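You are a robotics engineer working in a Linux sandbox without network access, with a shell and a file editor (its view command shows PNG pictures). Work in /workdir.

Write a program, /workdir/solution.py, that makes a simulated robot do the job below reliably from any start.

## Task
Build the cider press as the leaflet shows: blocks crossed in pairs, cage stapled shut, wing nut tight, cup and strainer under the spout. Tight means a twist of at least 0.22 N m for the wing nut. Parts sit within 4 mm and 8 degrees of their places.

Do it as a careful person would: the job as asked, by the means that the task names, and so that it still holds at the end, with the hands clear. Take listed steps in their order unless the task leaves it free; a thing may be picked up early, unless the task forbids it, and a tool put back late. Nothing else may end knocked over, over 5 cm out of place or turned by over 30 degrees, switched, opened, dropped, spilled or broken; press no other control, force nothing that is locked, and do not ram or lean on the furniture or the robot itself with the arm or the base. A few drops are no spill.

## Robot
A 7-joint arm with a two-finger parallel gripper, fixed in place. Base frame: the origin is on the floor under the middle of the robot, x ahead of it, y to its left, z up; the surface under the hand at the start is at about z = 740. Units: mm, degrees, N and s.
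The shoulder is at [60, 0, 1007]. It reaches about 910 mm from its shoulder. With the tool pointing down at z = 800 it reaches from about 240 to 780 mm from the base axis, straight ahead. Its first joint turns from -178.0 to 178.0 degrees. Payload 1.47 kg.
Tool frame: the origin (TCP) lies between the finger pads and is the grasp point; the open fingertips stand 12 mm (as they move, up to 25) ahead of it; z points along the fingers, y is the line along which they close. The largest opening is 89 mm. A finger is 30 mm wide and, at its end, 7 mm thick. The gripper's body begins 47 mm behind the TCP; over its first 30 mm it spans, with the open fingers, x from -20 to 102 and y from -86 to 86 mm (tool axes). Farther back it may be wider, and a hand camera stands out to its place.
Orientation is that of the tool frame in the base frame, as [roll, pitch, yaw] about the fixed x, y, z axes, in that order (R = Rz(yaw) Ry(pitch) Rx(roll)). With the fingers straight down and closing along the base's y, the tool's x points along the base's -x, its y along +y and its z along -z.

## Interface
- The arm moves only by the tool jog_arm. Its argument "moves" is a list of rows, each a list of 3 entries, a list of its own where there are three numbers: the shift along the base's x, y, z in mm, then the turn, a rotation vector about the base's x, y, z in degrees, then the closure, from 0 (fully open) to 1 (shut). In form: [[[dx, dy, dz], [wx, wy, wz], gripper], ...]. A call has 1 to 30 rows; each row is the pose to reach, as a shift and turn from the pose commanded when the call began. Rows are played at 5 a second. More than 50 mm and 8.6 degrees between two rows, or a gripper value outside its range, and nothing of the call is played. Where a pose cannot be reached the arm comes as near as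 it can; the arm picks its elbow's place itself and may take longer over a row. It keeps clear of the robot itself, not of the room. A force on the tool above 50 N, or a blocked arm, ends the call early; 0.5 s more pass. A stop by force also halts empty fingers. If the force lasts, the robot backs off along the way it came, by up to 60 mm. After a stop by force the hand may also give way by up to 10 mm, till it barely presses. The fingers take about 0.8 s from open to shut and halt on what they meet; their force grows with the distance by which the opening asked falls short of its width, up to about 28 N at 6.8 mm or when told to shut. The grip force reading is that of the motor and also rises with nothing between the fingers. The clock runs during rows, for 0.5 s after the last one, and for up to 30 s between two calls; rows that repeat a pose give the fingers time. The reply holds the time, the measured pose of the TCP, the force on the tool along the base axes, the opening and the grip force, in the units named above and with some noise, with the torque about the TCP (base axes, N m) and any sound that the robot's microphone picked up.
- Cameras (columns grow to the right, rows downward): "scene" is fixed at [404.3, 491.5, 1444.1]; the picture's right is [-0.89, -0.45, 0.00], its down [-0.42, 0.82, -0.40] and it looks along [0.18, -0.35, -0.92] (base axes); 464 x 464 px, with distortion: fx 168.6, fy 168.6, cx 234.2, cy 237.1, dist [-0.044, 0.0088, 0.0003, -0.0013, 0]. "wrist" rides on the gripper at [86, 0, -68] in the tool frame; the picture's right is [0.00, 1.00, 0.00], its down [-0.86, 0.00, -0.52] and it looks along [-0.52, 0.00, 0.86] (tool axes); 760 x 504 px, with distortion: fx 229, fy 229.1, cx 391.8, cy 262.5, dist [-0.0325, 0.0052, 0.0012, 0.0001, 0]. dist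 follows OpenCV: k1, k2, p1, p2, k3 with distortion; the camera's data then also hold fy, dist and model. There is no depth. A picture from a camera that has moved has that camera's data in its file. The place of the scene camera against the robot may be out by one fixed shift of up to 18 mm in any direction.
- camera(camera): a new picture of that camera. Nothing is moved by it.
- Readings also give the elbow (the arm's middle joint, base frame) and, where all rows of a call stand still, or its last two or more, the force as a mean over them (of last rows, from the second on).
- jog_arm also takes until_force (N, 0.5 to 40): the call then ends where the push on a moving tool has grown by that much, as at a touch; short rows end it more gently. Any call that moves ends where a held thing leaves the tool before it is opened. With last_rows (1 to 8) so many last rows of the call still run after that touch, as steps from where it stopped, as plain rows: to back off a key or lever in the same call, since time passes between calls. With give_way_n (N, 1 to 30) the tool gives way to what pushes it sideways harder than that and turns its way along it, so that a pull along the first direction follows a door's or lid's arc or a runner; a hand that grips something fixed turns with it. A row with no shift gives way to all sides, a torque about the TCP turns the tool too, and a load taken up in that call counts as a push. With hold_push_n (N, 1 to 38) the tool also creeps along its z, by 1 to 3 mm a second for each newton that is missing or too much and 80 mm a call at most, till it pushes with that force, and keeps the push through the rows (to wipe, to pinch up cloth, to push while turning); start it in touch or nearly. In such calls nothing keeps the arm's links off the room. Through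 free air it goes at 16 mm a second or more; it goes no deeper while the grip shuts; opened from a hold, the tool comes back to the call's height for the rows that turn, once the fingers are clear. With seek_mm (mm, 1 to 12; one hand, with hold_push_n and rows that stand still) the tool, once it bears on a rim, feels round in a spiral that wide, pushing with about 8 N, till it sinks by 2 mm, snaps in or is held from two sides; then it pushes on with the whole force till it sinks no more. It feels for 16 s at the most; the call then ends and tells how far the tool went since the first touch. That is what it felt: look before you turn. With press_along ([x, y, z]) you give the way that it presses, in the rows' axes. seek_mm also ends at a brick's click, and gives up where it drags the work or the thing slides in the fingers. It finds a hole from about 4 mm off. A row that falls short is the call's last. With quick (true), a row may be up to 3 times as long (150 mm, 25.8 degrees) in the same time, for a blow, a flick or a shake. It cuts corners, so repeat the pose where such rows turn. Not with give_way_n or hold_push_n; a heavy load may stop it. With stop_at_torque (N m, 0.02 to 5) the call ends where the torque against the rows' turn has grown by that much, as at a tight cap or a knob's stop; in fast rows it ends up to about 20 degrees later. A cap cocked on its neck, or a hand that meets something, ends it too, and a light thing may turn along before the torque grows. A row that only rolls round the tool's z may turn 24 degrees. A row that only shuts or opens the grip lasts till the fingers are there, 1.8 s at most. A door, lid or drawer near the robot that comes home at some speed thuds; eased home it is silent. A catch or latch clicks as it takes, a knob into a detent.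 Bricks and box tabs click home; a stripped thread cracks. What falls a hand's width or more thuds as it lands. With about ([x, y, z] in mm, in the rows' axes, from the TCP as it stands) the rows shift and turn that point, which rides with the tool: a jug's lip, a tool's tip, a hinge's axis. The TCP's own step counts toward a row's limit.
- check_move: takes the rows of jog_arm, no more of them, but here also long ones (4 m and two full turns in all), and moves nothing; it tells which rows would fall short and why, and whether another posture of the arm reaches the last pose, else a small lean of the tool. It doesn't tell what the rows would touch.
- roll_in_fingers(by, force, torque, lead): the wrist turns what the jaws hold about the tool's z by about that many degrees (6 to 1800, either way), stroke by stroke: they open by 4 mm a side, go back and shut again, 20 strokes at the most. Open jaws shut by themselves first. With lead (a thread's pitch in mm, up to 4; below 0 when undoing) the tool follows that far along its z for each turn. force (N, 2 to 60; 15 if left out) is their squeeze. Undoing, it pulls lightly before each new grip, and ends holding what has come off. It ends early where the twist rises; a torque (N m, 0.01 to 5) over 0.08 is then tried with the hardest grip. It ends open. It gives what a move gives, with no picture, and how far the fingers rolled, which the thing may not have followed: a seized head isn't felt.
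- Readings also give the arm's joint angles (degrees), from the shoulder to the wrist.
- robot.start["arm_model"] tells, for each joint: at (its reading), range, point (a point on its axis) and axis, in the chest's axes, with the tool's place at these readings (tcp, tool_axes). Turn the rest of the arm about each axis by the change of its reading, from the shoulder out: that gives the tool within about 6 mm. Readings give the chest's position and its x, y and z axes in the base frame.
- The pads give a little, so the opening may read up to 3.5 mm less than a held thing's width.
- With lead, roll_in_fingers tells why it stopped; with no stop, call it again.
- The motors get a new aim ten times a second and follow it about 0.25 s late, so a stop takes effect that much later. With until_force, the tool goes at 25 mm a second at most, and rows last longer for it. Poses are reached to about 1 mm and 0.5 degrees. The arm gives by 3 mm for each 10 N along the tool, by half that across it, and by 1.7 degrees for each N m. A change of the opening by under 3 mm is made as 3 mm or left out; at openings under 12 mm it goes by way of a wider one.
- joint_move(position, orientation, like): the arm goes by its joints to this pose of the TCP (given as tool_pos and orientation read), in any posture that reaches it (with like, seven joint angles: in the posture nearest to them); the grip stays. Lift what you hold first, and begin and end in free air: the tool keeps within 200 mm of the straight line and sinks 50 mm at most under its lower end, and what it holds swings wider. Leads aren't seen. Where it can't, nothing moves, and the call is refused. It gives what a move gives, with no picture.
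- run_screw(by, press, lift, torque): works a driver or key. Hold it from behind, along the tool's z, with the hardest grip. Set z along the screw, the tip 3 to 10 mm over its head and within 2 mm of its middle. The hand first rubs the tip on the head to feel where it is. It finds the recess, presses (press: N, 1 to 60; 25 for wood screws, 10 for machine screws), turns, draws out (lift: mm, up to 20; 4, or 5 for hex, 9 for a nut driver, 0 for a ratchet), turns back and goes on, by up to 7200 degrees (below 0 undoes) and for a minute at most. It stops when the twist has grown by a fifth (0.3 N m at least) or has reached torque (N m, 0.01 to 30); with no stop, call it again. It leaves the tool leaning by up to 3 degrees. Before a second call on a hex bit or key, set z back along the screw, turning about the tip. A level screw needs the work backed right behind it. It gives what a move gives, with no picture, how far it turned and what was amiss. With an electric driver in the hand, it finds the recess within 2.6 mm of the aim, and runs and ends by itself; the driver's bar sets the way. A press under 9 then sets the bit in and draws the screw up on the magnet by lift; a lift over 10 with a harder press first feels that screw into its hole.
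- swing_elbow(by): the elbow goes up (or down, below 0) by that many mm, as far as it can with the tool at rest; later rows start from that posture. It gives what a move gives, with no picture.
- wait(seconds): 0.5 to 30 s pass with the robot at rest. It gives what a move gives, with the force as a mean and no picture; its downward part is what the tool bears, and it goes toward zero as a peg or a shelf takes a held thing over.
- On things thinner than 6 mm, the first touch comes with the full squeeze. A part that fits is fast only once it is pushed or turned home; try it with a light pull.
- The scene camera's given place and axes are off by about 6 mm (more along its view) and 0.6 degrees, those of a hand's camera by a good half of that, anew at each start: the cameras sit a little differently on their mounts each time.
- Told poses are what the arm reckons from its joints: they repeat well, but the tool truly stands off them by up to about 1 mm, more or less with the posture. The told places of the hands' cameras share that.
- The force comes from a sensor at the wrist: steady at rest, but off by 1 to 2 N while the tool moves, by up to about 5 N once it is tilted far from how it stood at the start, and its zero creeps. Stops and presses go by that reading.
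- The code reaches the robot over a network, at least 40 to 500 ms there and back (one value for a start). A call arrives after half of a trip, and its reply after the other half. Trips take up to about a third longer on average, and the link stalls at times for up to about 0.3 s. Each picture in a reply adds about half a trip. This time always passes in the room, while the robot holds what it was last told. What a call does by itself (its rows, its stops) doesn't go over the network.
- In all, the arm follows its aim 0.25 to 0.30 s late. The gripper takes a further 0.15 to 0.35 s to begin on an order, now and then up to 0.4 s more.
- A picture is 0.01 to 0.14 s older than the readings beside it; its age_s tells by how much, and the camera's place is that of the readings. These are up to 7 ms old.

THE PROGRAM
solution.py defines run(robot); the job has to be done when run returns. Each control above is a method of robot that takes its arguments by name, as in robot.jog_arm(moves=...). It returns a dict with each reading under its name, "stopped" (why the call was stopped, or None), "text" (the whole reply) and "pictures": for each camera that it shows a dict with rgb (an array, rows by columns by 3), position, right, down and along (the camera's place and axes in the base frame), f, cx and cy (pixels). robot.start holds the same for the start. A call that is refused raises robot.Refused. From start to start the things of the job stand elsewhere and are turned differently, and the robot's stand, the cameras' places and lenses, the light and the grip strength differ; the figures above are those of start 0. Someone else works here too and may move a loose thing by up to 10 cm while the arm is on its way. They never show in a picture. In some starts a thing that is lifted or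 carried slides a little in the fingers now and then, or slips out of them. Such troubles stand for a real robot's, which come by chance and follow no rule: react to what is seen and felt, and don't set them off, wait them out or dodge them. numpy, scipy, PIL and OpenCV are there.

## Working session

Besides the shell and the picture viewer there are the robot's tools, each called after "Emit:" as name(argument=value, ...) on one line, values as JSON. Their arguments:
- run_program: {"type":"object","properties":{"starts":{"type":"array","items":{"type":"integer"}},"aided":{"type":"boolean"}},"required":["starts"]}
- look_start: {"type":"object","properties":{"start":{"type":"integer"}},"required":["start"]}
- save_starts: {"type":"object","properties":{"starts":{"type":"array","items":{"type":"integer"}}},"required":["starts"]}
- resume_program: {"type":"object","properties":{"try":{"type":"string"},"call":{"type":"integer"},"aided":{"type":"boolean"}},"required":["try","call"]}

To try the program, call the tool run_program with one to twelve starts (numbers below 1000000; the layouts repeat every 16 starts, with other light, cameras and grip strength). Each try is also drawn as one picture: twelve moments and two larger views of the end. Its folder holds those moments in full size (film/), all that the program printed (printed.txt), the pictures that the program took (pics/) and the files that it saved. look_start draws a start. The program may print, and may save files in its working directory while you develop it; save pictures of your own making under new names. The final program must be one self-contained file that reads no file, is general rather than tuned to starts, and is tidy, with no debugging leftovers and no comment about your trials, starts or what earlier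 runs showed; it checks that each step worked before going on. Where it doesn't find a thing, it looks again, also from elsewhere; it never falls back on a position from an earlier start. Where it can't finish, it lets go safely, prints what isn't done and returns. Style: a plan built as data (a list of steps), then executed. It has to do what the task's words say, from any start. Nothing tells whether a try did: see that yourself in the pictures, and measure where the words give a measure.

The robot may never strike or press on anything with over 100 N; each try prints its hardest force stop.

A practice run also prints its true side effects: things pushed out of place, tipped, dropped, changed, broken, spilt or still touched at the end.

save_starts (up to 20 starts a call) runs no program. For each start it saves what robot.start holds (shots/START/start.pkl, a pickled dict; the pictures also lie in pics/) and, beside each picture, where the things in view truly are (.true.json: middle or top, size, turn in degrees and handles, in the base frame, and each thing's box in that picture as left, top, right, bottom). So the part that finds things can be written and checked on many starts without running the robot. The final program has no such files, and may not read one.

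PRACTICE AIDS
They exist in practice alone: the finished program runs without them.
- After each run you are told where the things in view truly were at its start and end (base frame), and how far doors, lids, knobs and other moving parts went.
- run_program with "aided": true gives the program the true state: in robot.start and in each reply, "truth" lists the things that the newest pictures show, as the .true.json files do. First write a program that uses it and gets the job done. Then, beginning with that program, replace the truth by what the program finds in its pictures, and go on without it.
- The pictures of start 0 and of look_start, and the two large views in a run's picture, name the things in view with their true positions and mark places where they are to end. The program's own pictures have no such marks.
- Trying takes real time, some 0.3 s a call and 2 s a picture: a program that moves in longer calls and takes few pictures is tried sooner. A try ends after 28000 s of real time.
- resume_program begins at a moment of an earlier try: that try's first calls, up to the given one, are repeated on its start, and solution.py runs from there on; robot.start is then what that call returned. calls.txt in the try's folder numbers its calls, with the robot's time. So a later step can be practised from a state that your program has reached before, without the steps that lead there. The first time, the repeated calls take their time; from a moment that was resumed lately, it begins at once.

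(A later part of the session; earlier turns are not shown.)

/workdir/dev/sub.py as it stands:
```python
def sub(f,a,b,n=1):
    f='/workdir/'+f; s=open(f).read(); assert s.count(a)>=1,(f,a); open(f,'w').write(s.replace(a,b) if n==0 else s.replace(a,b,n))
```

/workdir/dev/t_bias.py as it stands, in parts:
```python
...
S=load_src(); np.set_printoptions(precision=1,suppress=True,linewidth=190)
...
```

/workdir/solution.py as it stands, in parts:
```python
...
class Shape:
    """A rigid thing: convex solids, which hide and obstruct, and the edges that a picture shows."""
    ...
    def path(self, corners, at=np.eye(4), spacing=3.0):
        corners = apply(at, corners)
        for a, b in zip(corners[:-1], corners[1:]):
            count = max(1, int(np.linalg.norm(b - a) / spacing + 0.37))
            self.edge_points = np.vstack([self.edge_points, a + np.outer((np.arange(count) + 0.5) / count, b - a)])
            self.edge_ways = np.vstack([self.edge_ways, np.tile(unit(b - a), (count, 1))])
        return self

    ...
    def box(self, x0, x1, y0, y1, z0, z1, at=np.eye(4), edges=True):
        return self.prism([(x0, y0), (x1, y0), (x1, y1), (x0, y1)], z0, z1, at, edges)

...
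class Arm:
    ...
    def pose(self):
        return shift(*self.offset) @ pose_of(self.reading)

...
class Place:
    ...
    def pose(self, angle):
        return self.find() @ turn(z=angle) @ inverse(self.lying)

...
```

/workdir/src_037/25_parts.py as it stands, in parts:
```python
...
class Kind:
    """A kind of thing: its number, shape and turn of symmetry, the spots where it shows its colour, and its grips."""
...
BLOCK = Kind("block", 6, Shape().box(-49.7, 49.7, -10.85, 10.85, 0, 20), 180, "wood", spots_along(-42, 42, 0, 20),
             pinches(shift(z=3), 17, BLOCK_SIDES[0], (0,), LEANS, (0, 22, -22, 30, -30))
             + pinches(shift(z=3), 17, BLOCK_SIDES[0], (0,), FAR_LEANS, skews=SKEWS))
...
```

```bash
cd /workdir; ls; sed -n 185,200p src/25_parts.py; cat dev/build.sh; wc solution.py
```

```text
__pycache__
dev
pics
runs
shots
solution.py
solution_034.bak
solution_037.bak
src
src_009
src_014
src_016
src_018
src_019
src_021
src_022
src_027
src_029
src_030
src_034
src_037
start0
view
            + pinches(shift(33.8, 0, 14), 12, 19.2, (90, -90), FAR_LEANS, skews=SKEWS))
REST = Kind("staple rest", 1, rest_shape(), 180, "wood", spots_along(-35, 35, 0, REST_TOP))
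PLATE = Kind("pressure plate", 1, Shape().drum(43.8, 0, 6).drum(15.7, 6, 18).circle(8, 18), 0, "red",
             at_height(arc(32), 6), pinches(shift(z=8), 10, 31.4, (0,), LEANS))
CUP = Kind("cup", 1, cup_shape(), 360, "pale", at_height(arc(25.5), 54),
           pinches(shift(z=32), 22, 54, (0, 180), LEANS)
           + pinches(shift(z=32), 22, 54, (25, -25, 48, -48, 132, -132, 155, -155), LEANS, cost=1)
           + pinches(shift(z=47.5), 6.5, 54, (70, -70, 90, -90, 110, -110), LEANS, cost=4))
BLOCK = Kind("block", 6, Shape().box(-49.7, 49.7, -10.85, 10.85, 0, 20), 180, "wood", spots_along(-42, 42, 0, 20),
             pinches(shift(z=3), 17, BLOCK_SIDES[0], (0,), LEANS, (0, 22, -22, 30, -30))
             + pinches(shift(z=3), 17, BLOCK_SIDES[0], (0,), FAR_LEANS, skews=SKEWS))
STRAINER = Kind("strainer", 1, strainer_shape(), 0, "grey", at_height(arc(23), 9),
                pinches(shift(z=4), 13, 58, (0,), LEANS))
WASHER = Kind("washer", 1, Shape().drum(17.6, 0, 5).circle(8.4, 5), 0, "brass", at_height(arc(13), 5),
              pinches(shift(z=-3), 8, 35.2, (0,), LEANS) + pinches(shift(z=1.6), 3.4, 35.2, (0,), LEANS, cost=5),
              (8.2, 0.0))
#!/bin/bash
# usage: dev/build.sh [extra files appended]
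cd /workdir; cat src/[0-9]*.py "$@" > solution.py; python3 -m py_compile solution.py && wc -l solution.py
  2300  14240 118061 solution.py
```

```bash
cd /workdir; sed -n 1,184p src/25_parts.py
```

```text
# ----------------------------------------------------------------- the things
# Each shape stands on z = 0 as it lies on the table. The press's x axis runs from the spindle to the spout.

TABLE = 740.0
TABLE_TOP = np.array([(-660, -230), (740, 470)])    # its corners, in the press's frame
BOARD, FLOOR, SPINDLE_TOP, CUP_X = 16.0, 103.3, 247.4, 131.8
LUG_X, LUG_Y, LUG_TOP = 12.0, 91.0, 86.0
LUGS = [(LUG_X, LUG_Y, LUG_TOP), (LUG_X, -LUG_Y, LUG_TOP)]
LUG_PLAY = 2.0      # degrees by which a staple may easily be turned in its holes
REST_TOP = 32.3
CUP_SEAT = 47.0     # how far above the foot of the cup the strainer hangs
LYING = shift(0, 9, 6) @ turn(x=90)     # a staple on its side, from the frame in which its legs point down
LEG = 25.0
BLOCK_SIDES = 22, 20                    # as the jaws read them: its width and its height
NUT_START, NUT_SEAT, PITCH = FLOOR + 129.5, FLOOR + 119.3, 2.0
LEDGES = (BOARD, *(FLOOR + z for z in (4, 20, 36, 56, 76, 96)))     # where a fallen thing may lie on the press
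STANDOFF = 45.0                         # the last look at a thing is from this far above the grip


def press_shape():
    press = Shape().box(-110.3, 173.7, -107, 107, 0, BOARD).drum(98.8, 99, FLOOR, rims=False, sides=False)
    for radius, z in ((98.8, 114.3), (93.6, 114.3), (93.6, FLOOR), (98.8, 99)):
        press.circle(radius, z, first=10, last=350)
    for angle in range(15, 360, 15):
        press.box(93.6, 98.3, -12.6, 12.6, 99, 114.3, turn(z=angle), edges=False)
    for side in (1, -1):
        press.box(-2, 2, side * 71.3, side * 87.4, FLOOR, 116)
        press.box(98.8, 117.2, side * 11.3, side * 14.7, 99.5, 112.3)
        press.box(-13, 13, -3.5, 3.5, BOARD, BOARD + 8, shift(CUP_X - 11, side * 31.5) @ turn(z=side * 18), edges=False)
    press.box(93.6, 117.2, -11.3, 11.3, 99.5, FLOOR, edges=False)
    press.drum(6.7, FLOOR, SPINDLE_TOP - 5, rims=False).drum(4, SPINDLE_TOP - 5, SPINDLE_TOP, rims=False, sides=False)
    press.circle(4, SPINDLE_TOP).circle(27.1, BOARD, shift(CUP_X)).circle(23.8, BOARD, shift(CUP_X))
    for angle in (60, 180, 300):
        press.drum(6.5, BOARD, 99, turn(z=angle) @ shift(88.7), rims=False)
    return press


def cage_shape():
    cage = Shape()
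    for stave in range(8):
        cage.box(70.7, 78.3, -11.15, 11.15, 0, 94, turn(z=(stave - 3.5) * 22.12))
    for z0, z1 in ((14, 30), (70, 86)):
        cage.circle(80.5, z0, first=-84, last=84).circle(80.5, z1, first=-84, last=84)
        for angle in range(-77, 78, 14):
            cage.box(78.3, 80, -9.8, 9.8, z0, z1, turn(z=angle), edges=False)
    for side in (1, -1):
        at = shift(LUG_X, side * LUG_Y)
        cage.drum(7.3, 69, LUG_TOP, at).circle(3.3, LUG_TOP, at)
    return cage


def moon_shape():
    moon = Shape().box(24.2, 43.4, -42.6, 42.6, 12, 26).prism(arc(65.6, -76, 76, 13), 0, 12, edges=False)
    for side in (1, -1):
        moon.prism([(1, side * 15.5), (1, side * 65.6), (16, side * 63.6), (16, side * 8)], 0, 12, edges=False)
    for z in (0, 12):
        moon.circle(65.6, z, first=-89, last=89).circle(15.5, z, first=-86, last=86)
        moon.path([(1, 15.5, z), (1, 65.6, z)]).path([(1, -15.5, z), (1, -65.6, z)])
    return moon


def nut_shape():
    nut = Shape().drum(14.8, 0, 20).circle(7.6, 20)
    wing = [(13, 2), (21.5, 6.3), (29.7, 20.5), (29.1, 32), (26.8, 35.3), (18.2, 34.1), (13, 20)]
    for angle in (0, 180):
        nut.prism(wing, -3.9, 3.9, turn(z=angle) @ turn(x=90))
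    return nut


def staple_shape():
    staple = Shape(gleams=True).rounded_box((17.5, 5.6, 8.4), 2.5, LYING @ shift(z=9))
    for side in (1, -1):
        at = LYING @ shift(side * LUG_X)
        staple.drum(1.9, -19.5, 0, at, rims=False).drum(0.6, -LEG, -19.5, at, rims=False, sides=False)
        staple.rod(*apply(at, [(0, 0, -19.5), (0, 0, -LEG)]), 1.9, 0.5, spacing=1.3)
        staple.path([(-0.3, 0, -LEG), (0.3, 0, -LEG)], at, spacing=0.2)
    return staple


def handle_shape():
    handle = Shape()
    line = np.array([(27, 11.5), (38, 14.4), (43, 17.6), (44.7, 22), (45.3, 35.5), (43.9, 40.3), (39.5, 43), (27, 43)])
    for (x, z), (dx, dz) in zip(line, np.diff(line, axis=0)):
        at, length = shift(x, 0, z) @ turn(y=np.degrees(np.arctan2(dx, dz))), np.hypot(dx, dz)
        handle.drum(3.5, 0, length, at, rims=False, sides=False).rod(at[:3, 3], apply(at, length * UP), 3.5, 3.5, 1.8)
    return handle


def cup_shape():
    cup = handle_shape().drum(27, 0, 54).circle(23.9, 54).circle(27, 43.9).circle(27, 49.5)
    return cup.path([(29, -3.4, 44), (47, -3.4, 44), (48.8, 0, 44), (47, 3.4, 44), (29, 3.4, 44)], spacing=1.5)


def strainer_shape():
    strainer = Shape().circle(29, 17).circle(26.9, 17).circle(29, 7).circle(19.9, 9).circle(15.9, 2)
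    for angle in range(0, 360, 20):
        strainer.box(26.9, 28.6, -5, 5, 7, 17, turn(z=angle), edges=False)
        strainer.box(19.9, 28, -4.4, 4.4, 7, 9, turn(z=angle), edges=False)
    return strainer.drum(17, 0, 2, rims=False, sides=False)


def rest_shape():
    rest = Shape().box(-44.8, 44.8, -29.8, 29.8, 0, REST_TOP)
    for x in (-24, 24):
        for y in (-LUG_X, LUG_X):
            rest.circle(3.5, REST_TOP, shift(x, y))
    return rest


def leaflet_shape():
    """The sheet leans back along its x axis; its foot lies along y."""
    leaflet = Shape().prism([(0, 0), (0, 4), (151, 265), (190, 0)], -210, 210, turn(x=90), edges=False)
    for y in (-210, -120, -40, 40, 120, 210):
        leaflet.path([(0, y, 4.5), (136, y, 240)], spacing=8)
    return leaflet.path([(0, -210, 4), (0, 210, 4)], spacing=8)


@dataclass(eq=False)
class Stance:
    """A way to lie on the table, and the stance to which a thing is turned next on its way back upright."""
    pose: np.ndarray
    period: float
    spots: np.ndarray
    grips: list
    then: "Stance" = None

    @property
    def drop(self):
        """How far above the table a thing that was taken from this stance is let go."""
        return 2.0 if self.then else 0.0


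@dataclass(eq=False)
class Kind:
    """A kind of thing: its number, shape and turn of symmetry, the spots where it shows its colour, and its grips."""
    name: str
    count: int
    shape: Shape
    period: float
    colour: str
    spots: np.ndarray
    grips: list = ()
    heights: tuple = (0.0,)     # above the table, at which it may be found

    def __post_init__(self):
        self.stances = [Stance(self.shape.laid(shift()), self.period, self.spots, self.grips)]

    def may_topple(self, rotation, period, spots, grips, then=None):
        """Adds a stance, with those of the grips at which the hand keeps clear of the thing itself."""
        def fits(grip):
            hand, body = np.vstack(hand_skin(grip.release)), (self.shape, shift())
            return all(clearance(apply(grip.pose, hand - back * UP), [body], 1) >= 1 for back in (0, 12))
        grips = [replace(grip, axial=True) for grip in grips if fits(grip)]
        self.stances.append(Stance(self.shape.laid(rotation), period, spots, grips, then or self.stances[0]))
        return self.stances[-1]

    def stance_at(self, pose):
        """The stance that is nearest to a pose; the first, if none is near."""
        likeness = [stance.pose[2, :3] @ pose[2, :3] for stance in self.stances]
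        return self.stances[np.argmax(likeness) if max(likeness) > 0.5 else 0]

    def spots_at(self, pose):
        return apply(pose, self.stance_at(pose).spots)


def spots_along(x0, x1, y, z):
    return at_height(np.c_[np.linspace(x0, x1, 9), np.full(9, y)], z)


STAPLE_HEAD, HANDLE = spots_along(-13, 13, 0, 6), handle_shape()
LEANS, FAR_LEANS, SKEWS = (0, 12, -12, 24, -24, 35, -36, -48), (-36, -48, -56), (25, -25, 34, -34, 42, -42)
PRESS = Kind("press", 1, press_shape(), 360, "red", at_height(arc(50), FLOOR))
LEAFLET = Kind("leaflet", 1, leaflet_shape(), 360, "pale",
               np.array([(x, y, 6 + x * 1.73) for x in range(10, 71, 15) for y in range(-180, 181, 60)]))
WALL = Kind("wall", 1, Shape().box(-900, 900, 480, 600, -50, 900, edges=False), 360, "pale", np.zeros((0, 3)))
CAGE = Kind("cage half", 2, cage_shape(), 360, "wood", at_height(arc(74.5, -77.4, 77.4, 8), 94),
            [grip for gap in (0, 1, -1, 2, -2) for grip in
             pinches(turn(z=22.12 * gap) @ shift(74.8, 0, 70), 24, 11.4, (90, -90), LEANS, cost=2.5 * abs(gap))])
DISC = Kind("drain disc", 1, Shape().drum(67.8, 0, 10).drum(13.8, 10, 24).circle(7.9, 24), 0, "wood",
            at_height(arc(50), 10), pinches(shift(z=12), 12, 27.6, (0,), (0, 20, -20, 37, 41, -40)))
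MOON = Kind("half-moon board", 2, moon_shape(), 360, "wood", at_height(arc(55, -80, 80, 12), 12),
            pinches(shift(33.8, 0, 14), 12, 19.2, (90, -90), LEANS, (0, 14, -14, 24, -24))
```

```bash
cd /workdir; sed -n 200,300p src/25_parts.py; cat dev/t_bias2.py
```

```text
              (8.2, 0.0))
NUT = Kind("wing nut", 1, nut_shape(), 180, "dark",
           np.vstack([at_height(arc(11, count=9), 20), [(22, 0, 34), (-22, 0, 34)]]),
           pinches(shift(z=3), 17, 29.6, (0,), LEANS) + pinches(shift(z=18.5), 14, 59, (90,), LEANS, cost=2)
           + pinches(shift(z=3), 17, 29.6, (20, -20), FAR_LEANS, cost=3))
STAPLE = Kind("staple", 2, staple_shape(), 360, "brass", spots_along(-13, 13, 0, 12),
              pinches(shift(z=2), 9.5, 35, (90, -90), (0, 10, -10, 20, -20, 35, -35, -45, -50, -55))
              + pinches(shift(z=2), 9.5, 35, (90, -90), (0, 10, -10), (9, -9), cost=5)
              + pinches(shift(z=2), 9.5, 16.8, (0, 180), (-36, -45, -55), cost=4)
              + pinches(shift(0, 12.7, 2), 9.5, 42.6, (0, 180), (0, 6, -6), cost=6)
              + pinches(LYING @ shift(z=3), 15, 35, (90, -90), (0, 12, -12, -24, -36), (0, 6, -6))
              + pinches(LYING @ shift(z=3), 15, 35, (90, -90), (24, -48), (0, 6, -6), cost=2)
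              + pinches(LYING @ shift(z=10), 8, 11, (0, 180), (0, -12, -24, -36, -48), cost=8))
KINDS = [PRESS, LEAFLET, CAGE, DISC, MOON, REST, PLATE, CUP, BLOCK, STRAINER, WASHER, NUT, STAPLE]
TINTS = {   # the least and the most redness, yellowness and lightness, against the table's grey
    "red": ((0.55, -0.3, -2.0), (2.5, 0.5, 0.3)),
    "wood": ((0.08, 0.17, -0.9), (0.5, 0.68, 0.7)),
    "brass": ((0.0, 0.55, -0.9), (0.55, 2.5, 1.0)),
    "dark": ((-0.18, -0.18, -3.0), (0.2, 0.2, -0.3)),
    "pale": ((-0.15, -0.15, 0.03), (0.22, 0.22, 2.0)),
    "grey": ((-0.15, -0.15, -0.5), (0.15, 0.15, 1.2)),
}


def add_toppled_stances():
    """A toppled thing is taken with the hand leaning far to one side, and set up with it leaning to the other."""
    leans, on_side = (0, -20, -45, -50, -55, 35), turn(x=90)

    spots = at_height(arc(74.5, -55, 55, 6), 47)
    grips = [grip for side in (1, -1) for grip in
             pinches(turn(z=side * 77.4) @ shift(74.8, 0, 42) @ turn(x=-side * 90) @ shift(z=-8), 19, 9, (90, -90),
                     (0, 20, -20, 38, -38, 48, -48))
             + pinches(turn(z=side * 66.4) @ shift(74.8, 0, 75), 19, 11, (90, -90), (42, -42, -52), cost=1)
             + pinches(turn(z=side * 55.3) @ shift(74.8, 0, 75), 19, 10, (90, -90), (42, -42, -52), cost=2)]
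    on_its_back = CAGE.may_topple(turn(y=90), 360, spots, grips)
    for rotation in (turn(y=90) @ turn(z=11), turn(y=90) @ turn(z=-11), turn(y=-90)):
        CAGE.may_topple(rotation, 360, spots, grips)
    CAGE.may_topple(turn(x=180), 360, at_height(spots[:, :2], 0), grips, on_its_back)

    def floor_under(kind, rotation, point):
        lying = kind.shape.laid(rotation)
        return inverse(lying) @ shift(*apply(lying, point)[:2], 2.5)

    def topple_staple(rotation, then=None):
        grips = pinches(floor_under(STAPLE, rotation, 6 * UP), 12, 35, (90, -90), leans, (0, 8, -8))
        return STAPLE.may_topple(rotation, 360, STAPLE_HEAD, grips, then)
    propped = topple_staple(turn(x=30))     # with its legs propped up
    topple_staple(turn(x=60))
    topple_staple(on_side, propped)         # on its head, or on an end of it: let go aslant, it settles on its side
    rotation = turn(y=-90)
    aslant = Stance(STAPLE.shape.laid(turn(y=-55)), 360, STAPLE_HEAD, [])
    floor = floor_under(STAPLE, rotation, (0, 12.7, 6)) @ shift(z=12)
    STAPLE.may_topple(rotation, 360, STAPLE_HEAD, pinches(floor, 26, 42.6, (0, 180), LEANS), aslant)

    def topple_nut(rotation, then=None):
        grips = pinches(floor_under(NUT, rotation, 25 * UP), 10, 58, (90, -90), leans)
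        return NUT.may_topple(rotation, 360, at_height(arc(8), 10), grips, then)
    topple_nut(on_side @ turn(z=22))
    topple_nut(on_side @ turn(z=-22))
    topple_nut(turn(x=125), topple_nut(on_side))

    for handle in (-31, 90, 211):
        rotation = on_side @ turn(z=handle)
        CUP.may_topple(rotation, 360, at_height(arc(15), 25),
                       pinches(shift(z=35) @ inverse(rotation) @ shift(z=-8), 14, 54, (90, -90), leans))

    spots, (width, height) = spots_along(-42, 42, 0, 10), BLOCK_SIDES
    on_end = BLOCK.may_topple(turn(y=-90), 180, spots, pinches(shift(25, 0, 3), 17, width, (180,), (-45, -50, -55))
                              + pinches(shift(35, 0, 10) @ turn(y=90), 14, width, (0,), (0, -20)))
    floor = shift(25, -8, 10) @ inverse(on_side)
    BLOCK.may_topple(on_side, 180, spots, pinches(floor, 18, height, (180,), leans)
                     + pinches(floor, 18, height, (0, 180), LEANS, (0, 12, -12), cost=3), on_end)


add_toppled_stances()


@dataclass(eq=False)
class Thing:
    kind: Kind
    pose: np.ndarray
    sure: bool = True       # the last look at its place showed it there
    built: bool = False
    setbacks: int = 0
    falls: int = 0
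    way_out: tuple = ()     # offsets by which it leaves a tight place, the farthest first
    failed: tuple = ()      # the grips that have gone wrong on it
    fallen: bool = False    # it is missing, and may lie in any stance and on top of others
    haunts: tuple = ()      # where it was last taken from and bound for: poses, each with its way out

    @property
    def body(self):
        return self.kind.shape, self.pose

    @property
    def middle(self):
        return apply(self.pose, self.kind.shape.middle)

    @property
    def stance(self):
        return self.kind.stance_at(self.pose)
import sys; sys.path.insert(0,'/workdir/dev')
from t_bias import *
B=lambda b,t,l=49.7,w=10.85: S.Shape().box(-l,l,-w,w,b,t)
shapes={'now':B(0,20),'b1':B(1,20),'b1.5':B(1.5,20),'b1t.3':B(1,20.3),'b1.2t.6':B(1.2,20.6),'b1w':B(1,20,49.7,10.6),'b1l':B(1,20,50,10.85),'b1t.3w':B(1,20.3,49.7,10.6),'b1l-':B(1,20,49.3,10.85)}
out=[]
for run,st,a,c,pose,lean in cases():
    try: va,vc=mk(run,a,31,st),mk(run,c,44,st); pose[2,3]=740
    except FileNotFoundError: continue
    r={}
    for k,sh in shapes.items():
        top,s0=S.fit(sh,pose,[va],(4,4,.05,.05,.05,4))
        one,s1=S.locate(sh,top,vc,(4,4,1,.5,.5,4),[],180)
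        e=S.apply(S.inverse(top),vc.eye); d=(S.inverse(top)@one)[:3,3]
        r[k]=(d[0]*np.sign(e[0]),d[2],s1); r['eye']=abs(e[0])
    out.append(r)
for name,sel in (('oblique',lambda r:r['eye']>100),('above',lambda r:r['eye']<100)):
    R=[r for r in out if sel(r)]; print(name,len(R))
    for k in shapes:
        A=np.array([r[k] for r in R]); print('  %-8s along %.2f +- %.2f  min %.1f max %.1f  dz %.2f  sup %.2f'%(k,A[:,0].mean(),A[:,0].std(),A[:,0].min(),A[:,0].max(),A[:,1].mean(),A[:,2].mean()))
```

```bash
cd /workdir; grep -n "def laid" -A14 src/10_geometry.py; grep -n "def middle" -B1 -A6 src/10_geometry.py; grep -n "def box" -A22 src/10_geometry.py; grep -n "BLOCK" src/*.py | cut -c1-170
```

```text
180:    def laid(self, pose):
181-        """The pose, turned like this one, in which the shape lies on z = 0 with its middle over the origin."""
182-        return shift(*-apply(pose, self.middle)[:2], -apply(pose, self.corners)[:, 2].min()) @ pose
183-
184-    def edges(self, eye):
185-        """Points on the edges and outlines that an eye there may see, and their directions."""
186-        points, ways = [self.edge_points], [self.edge_ways]
187-        for line, axis, radii, faces in self.rounds:
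188-            toward = eye - line[0] - axis * ((eye - line[0]) @ axis)
189-            sine = radii.mean() / max(np.linalg.norm(toward), 1e-6)
190-            for side in (-1, 1) if sine < 0.8 else ():
191-                out = sine * unit(toward) + side * np.sqrt(1 - sine ** 2) * np.cross(axis, unit(toward))
192-                if (faces @ out > -0.01).all():
193-                    points.append(line + radii * out)
194-                    ways.append(np.tile(unit(points[-1][-1] - points[-1][0]), (len(line), 1)))
151:    def box(self, x0, x1, y0, y1, z0, z1, at=np.eye(4), edges=True):
152-        return self.prism([(x0, y0), (x1, y0), (x1, y1), (x0, y1)], z0, z1, at, edges)
153-
154-    def drum(self, radius, z0, z1, at=np.eye(4), rims=True, sides=True):
155-        if rims:
156-            self.circle(radius, z0, at).circle(radius, z1, at)
157-        if sides and z1 - z0 > 6:
158-            self.rod(*apply(at, np.outer((z0 + 1.3, z1 - 1.3), UP)), radius, radius)
159-        return self.prism(arc(radius, count=13 if radius < 10 else 25)[:-1], z0, z1, at, edges=False)
160-
161-    def rod(self, a, b, radius_a, radius_b, spacing=2.6, faces=np.zeros((0, 3))):
162-        """The outline of a round surface from a to b, all round or only between faces with these normals."""
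163-        count = max(2, int(np.linalg.norm(b - a) / spacing))
164-        shares = (np.arange(count)[:, None] + 0.5) / count
165-        self.rounds.append((a + shares * (b - a), unit(b - a), radius_a + shares * (radius_b - radius_a), faces))
166-        return self
167-
168-    def rounded_box(self, half_sizes, radius, at):
169-        signs = np.array(list(product((-1, 1), repeat=3)))
170-        inner = apply(at, signs * (np.array(half_sizes) - radius))
171-        for a, b in zip(*np.nonzero(np.triu(signs @ signs.T == 1))):
172-            self.rod(inner[a], inner[b], radius, radius, 1.8, (at[:3, :3] * signs[a]).T[signs[a] == signs[b]])
173-        ball = radius * unit(np.array(list(product((-1, 0, 1), repeat=3)), float))
src/25_parts.py:16:BLOCK_SIDES = 22, 20                    # as the jaws read them: its width and its height
src/25_parts.py:193:BLOCK = Kind("block", 6, Shape().box(-49.7, 49.7, -10.85, 10.85, 0, 20), 180, "wood", spots_along(-42, 42, 0, 20),
src/25_parts.py:194:             pinches(shift(z=3), 17, BLOCK_SIDES[0], (0,), LEANS, (0, 22, -22, 30, -30))
src/25_parts.py:195:             + pinches(shift(z=3), 17, BLOCK_SIDES[0], (0,), FAR_LEANS, skews=SKEWS))
src/25_parts.py:213:KINDS = [PRESS, LEAFLET, CAGE, DISC, MOON, REST, PLATE, CUP, BLOCK, STRAINER, WASHER, NUT, STAPLE]
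src/25_parts.py:266:    spots, (width, height) = spots_along(-42, 42, 0, 10), BLOCK_SIDES
src/25_parts.py:267:    on_end = BLOCK.may_topple(turn(y=-90), 180, spots, pinches(shift(25, 0, 3), 17, width, (180,), (-45, -50, -55))
src/25_parts.py:270:    BLOCK.may_topple(on_side, 180, spots, pinches(floor, 18, height, (180,), leans)
src/55_steps.py:26:    *(Step(f"block {2 * layer + number}", BLOCK, turn(z=90 * layer) @ shift(0, y, FLOOR + 36 + 20 * layer), 180,
src/60_build.py:234:        if thing.kind is BLOCK and thing.falls and abs(self.arm.gap + grip.width - sum(BLOCK_SIDES)) < 0.7:
src/60_build.py:235:            quarter = turn(x=90 if grip.width == BLOCK_SIDES[0] else -90)     # it lies on its other side
```

```bash
cd /workdir; python3 - <<'E'
import sys; sys.path.insert(0,'dev')
from sub import sub
sub('src/25_parts.py','''def nut_shape():''','''def block_shape():
    """Its lower edges are rounded, and show a little above the table."""
    return Shape().box(-49.7, 49.7, -10.85, 10.85, 1, 20).box(-48.7, 48.7, -9.85, 9.85, 0, 1, edges=False)


def nut_shape():''')
sub('src/25_parts.py','Kind("block", 6, Shape().box(-49.7, 49.7, -10.85, 10.85, 0, 20), 180,','Kind("block", 6, block_shape(), 180,')
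E
bash dev/build.sh; sed -i "s/^shapes=.*/shapes={'old':B(0,20),'b1':B(1,20),'new':S.BLOCK.shape}/" dev/t_bias2.py; timeout 500 python3 dev/t_bias2.py; python3 -c "
import solution as S, numpy as np
np.set_printoptions(precision=2,suppress=True)
print(S.BLOCK.shape.middle)
for s in S.BLOCK.stances: print(s.pose[:3,3], len(s.grips))"; awk 'length>120' solution.py | wc -l
```

```text
2305 solution.py
oblique 49
  old      along -0.46 +- 0.61  min -1.4 max 0.8  dz -0.43  sup 0.83
  b1       along -0.23 +- 0.45  min -1.1 max 0.6  dz -0.37  sup 0.92
  new      along -0.23 +- 0.44  min -1.1 max 0.6  dz -0.37  sup 0.92
above 78
  old      along 0.02 +- 0.41  min -1.0 max 1.2  dz -0.12  sup 0.99
  b1       along 0.01 +- 0.40  min -0.9 max 1.2  dz -0.12  sup 0.99
  new      along 0.02 +- 0.40  min -0.9 max 1.2  dz -0.12  sup 0.99
[ 0.  0. 10.]
[0. 0. 0.] 58
[10.   0.  49.7] 5
[ 0.   10.   10.85] 54
0
```

```bash
cd /workdir; rm -rf src_042; cp -r src src_042; cp solution.py solution_042.bak; grep -n "open(\|np\.load\|pickle\|truth" solution.py | head
```

```text
1327:    def open(self, gap):
1931:            self.arm.open(OPEN)
2014:            self.arm.open(grip.opening if not thing.way_out else grip.release)
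2023:        self.arm.open(grip.opening)
2096:        self.arm.open(grip.release)
2130:        self.arm.open(self.grip.release)
2137:        self.arm.open(0)
2164:            self.arm.open(self.grip.release)
2254:        self.arm.open(76)
2265:                self.arm.open(76)
```

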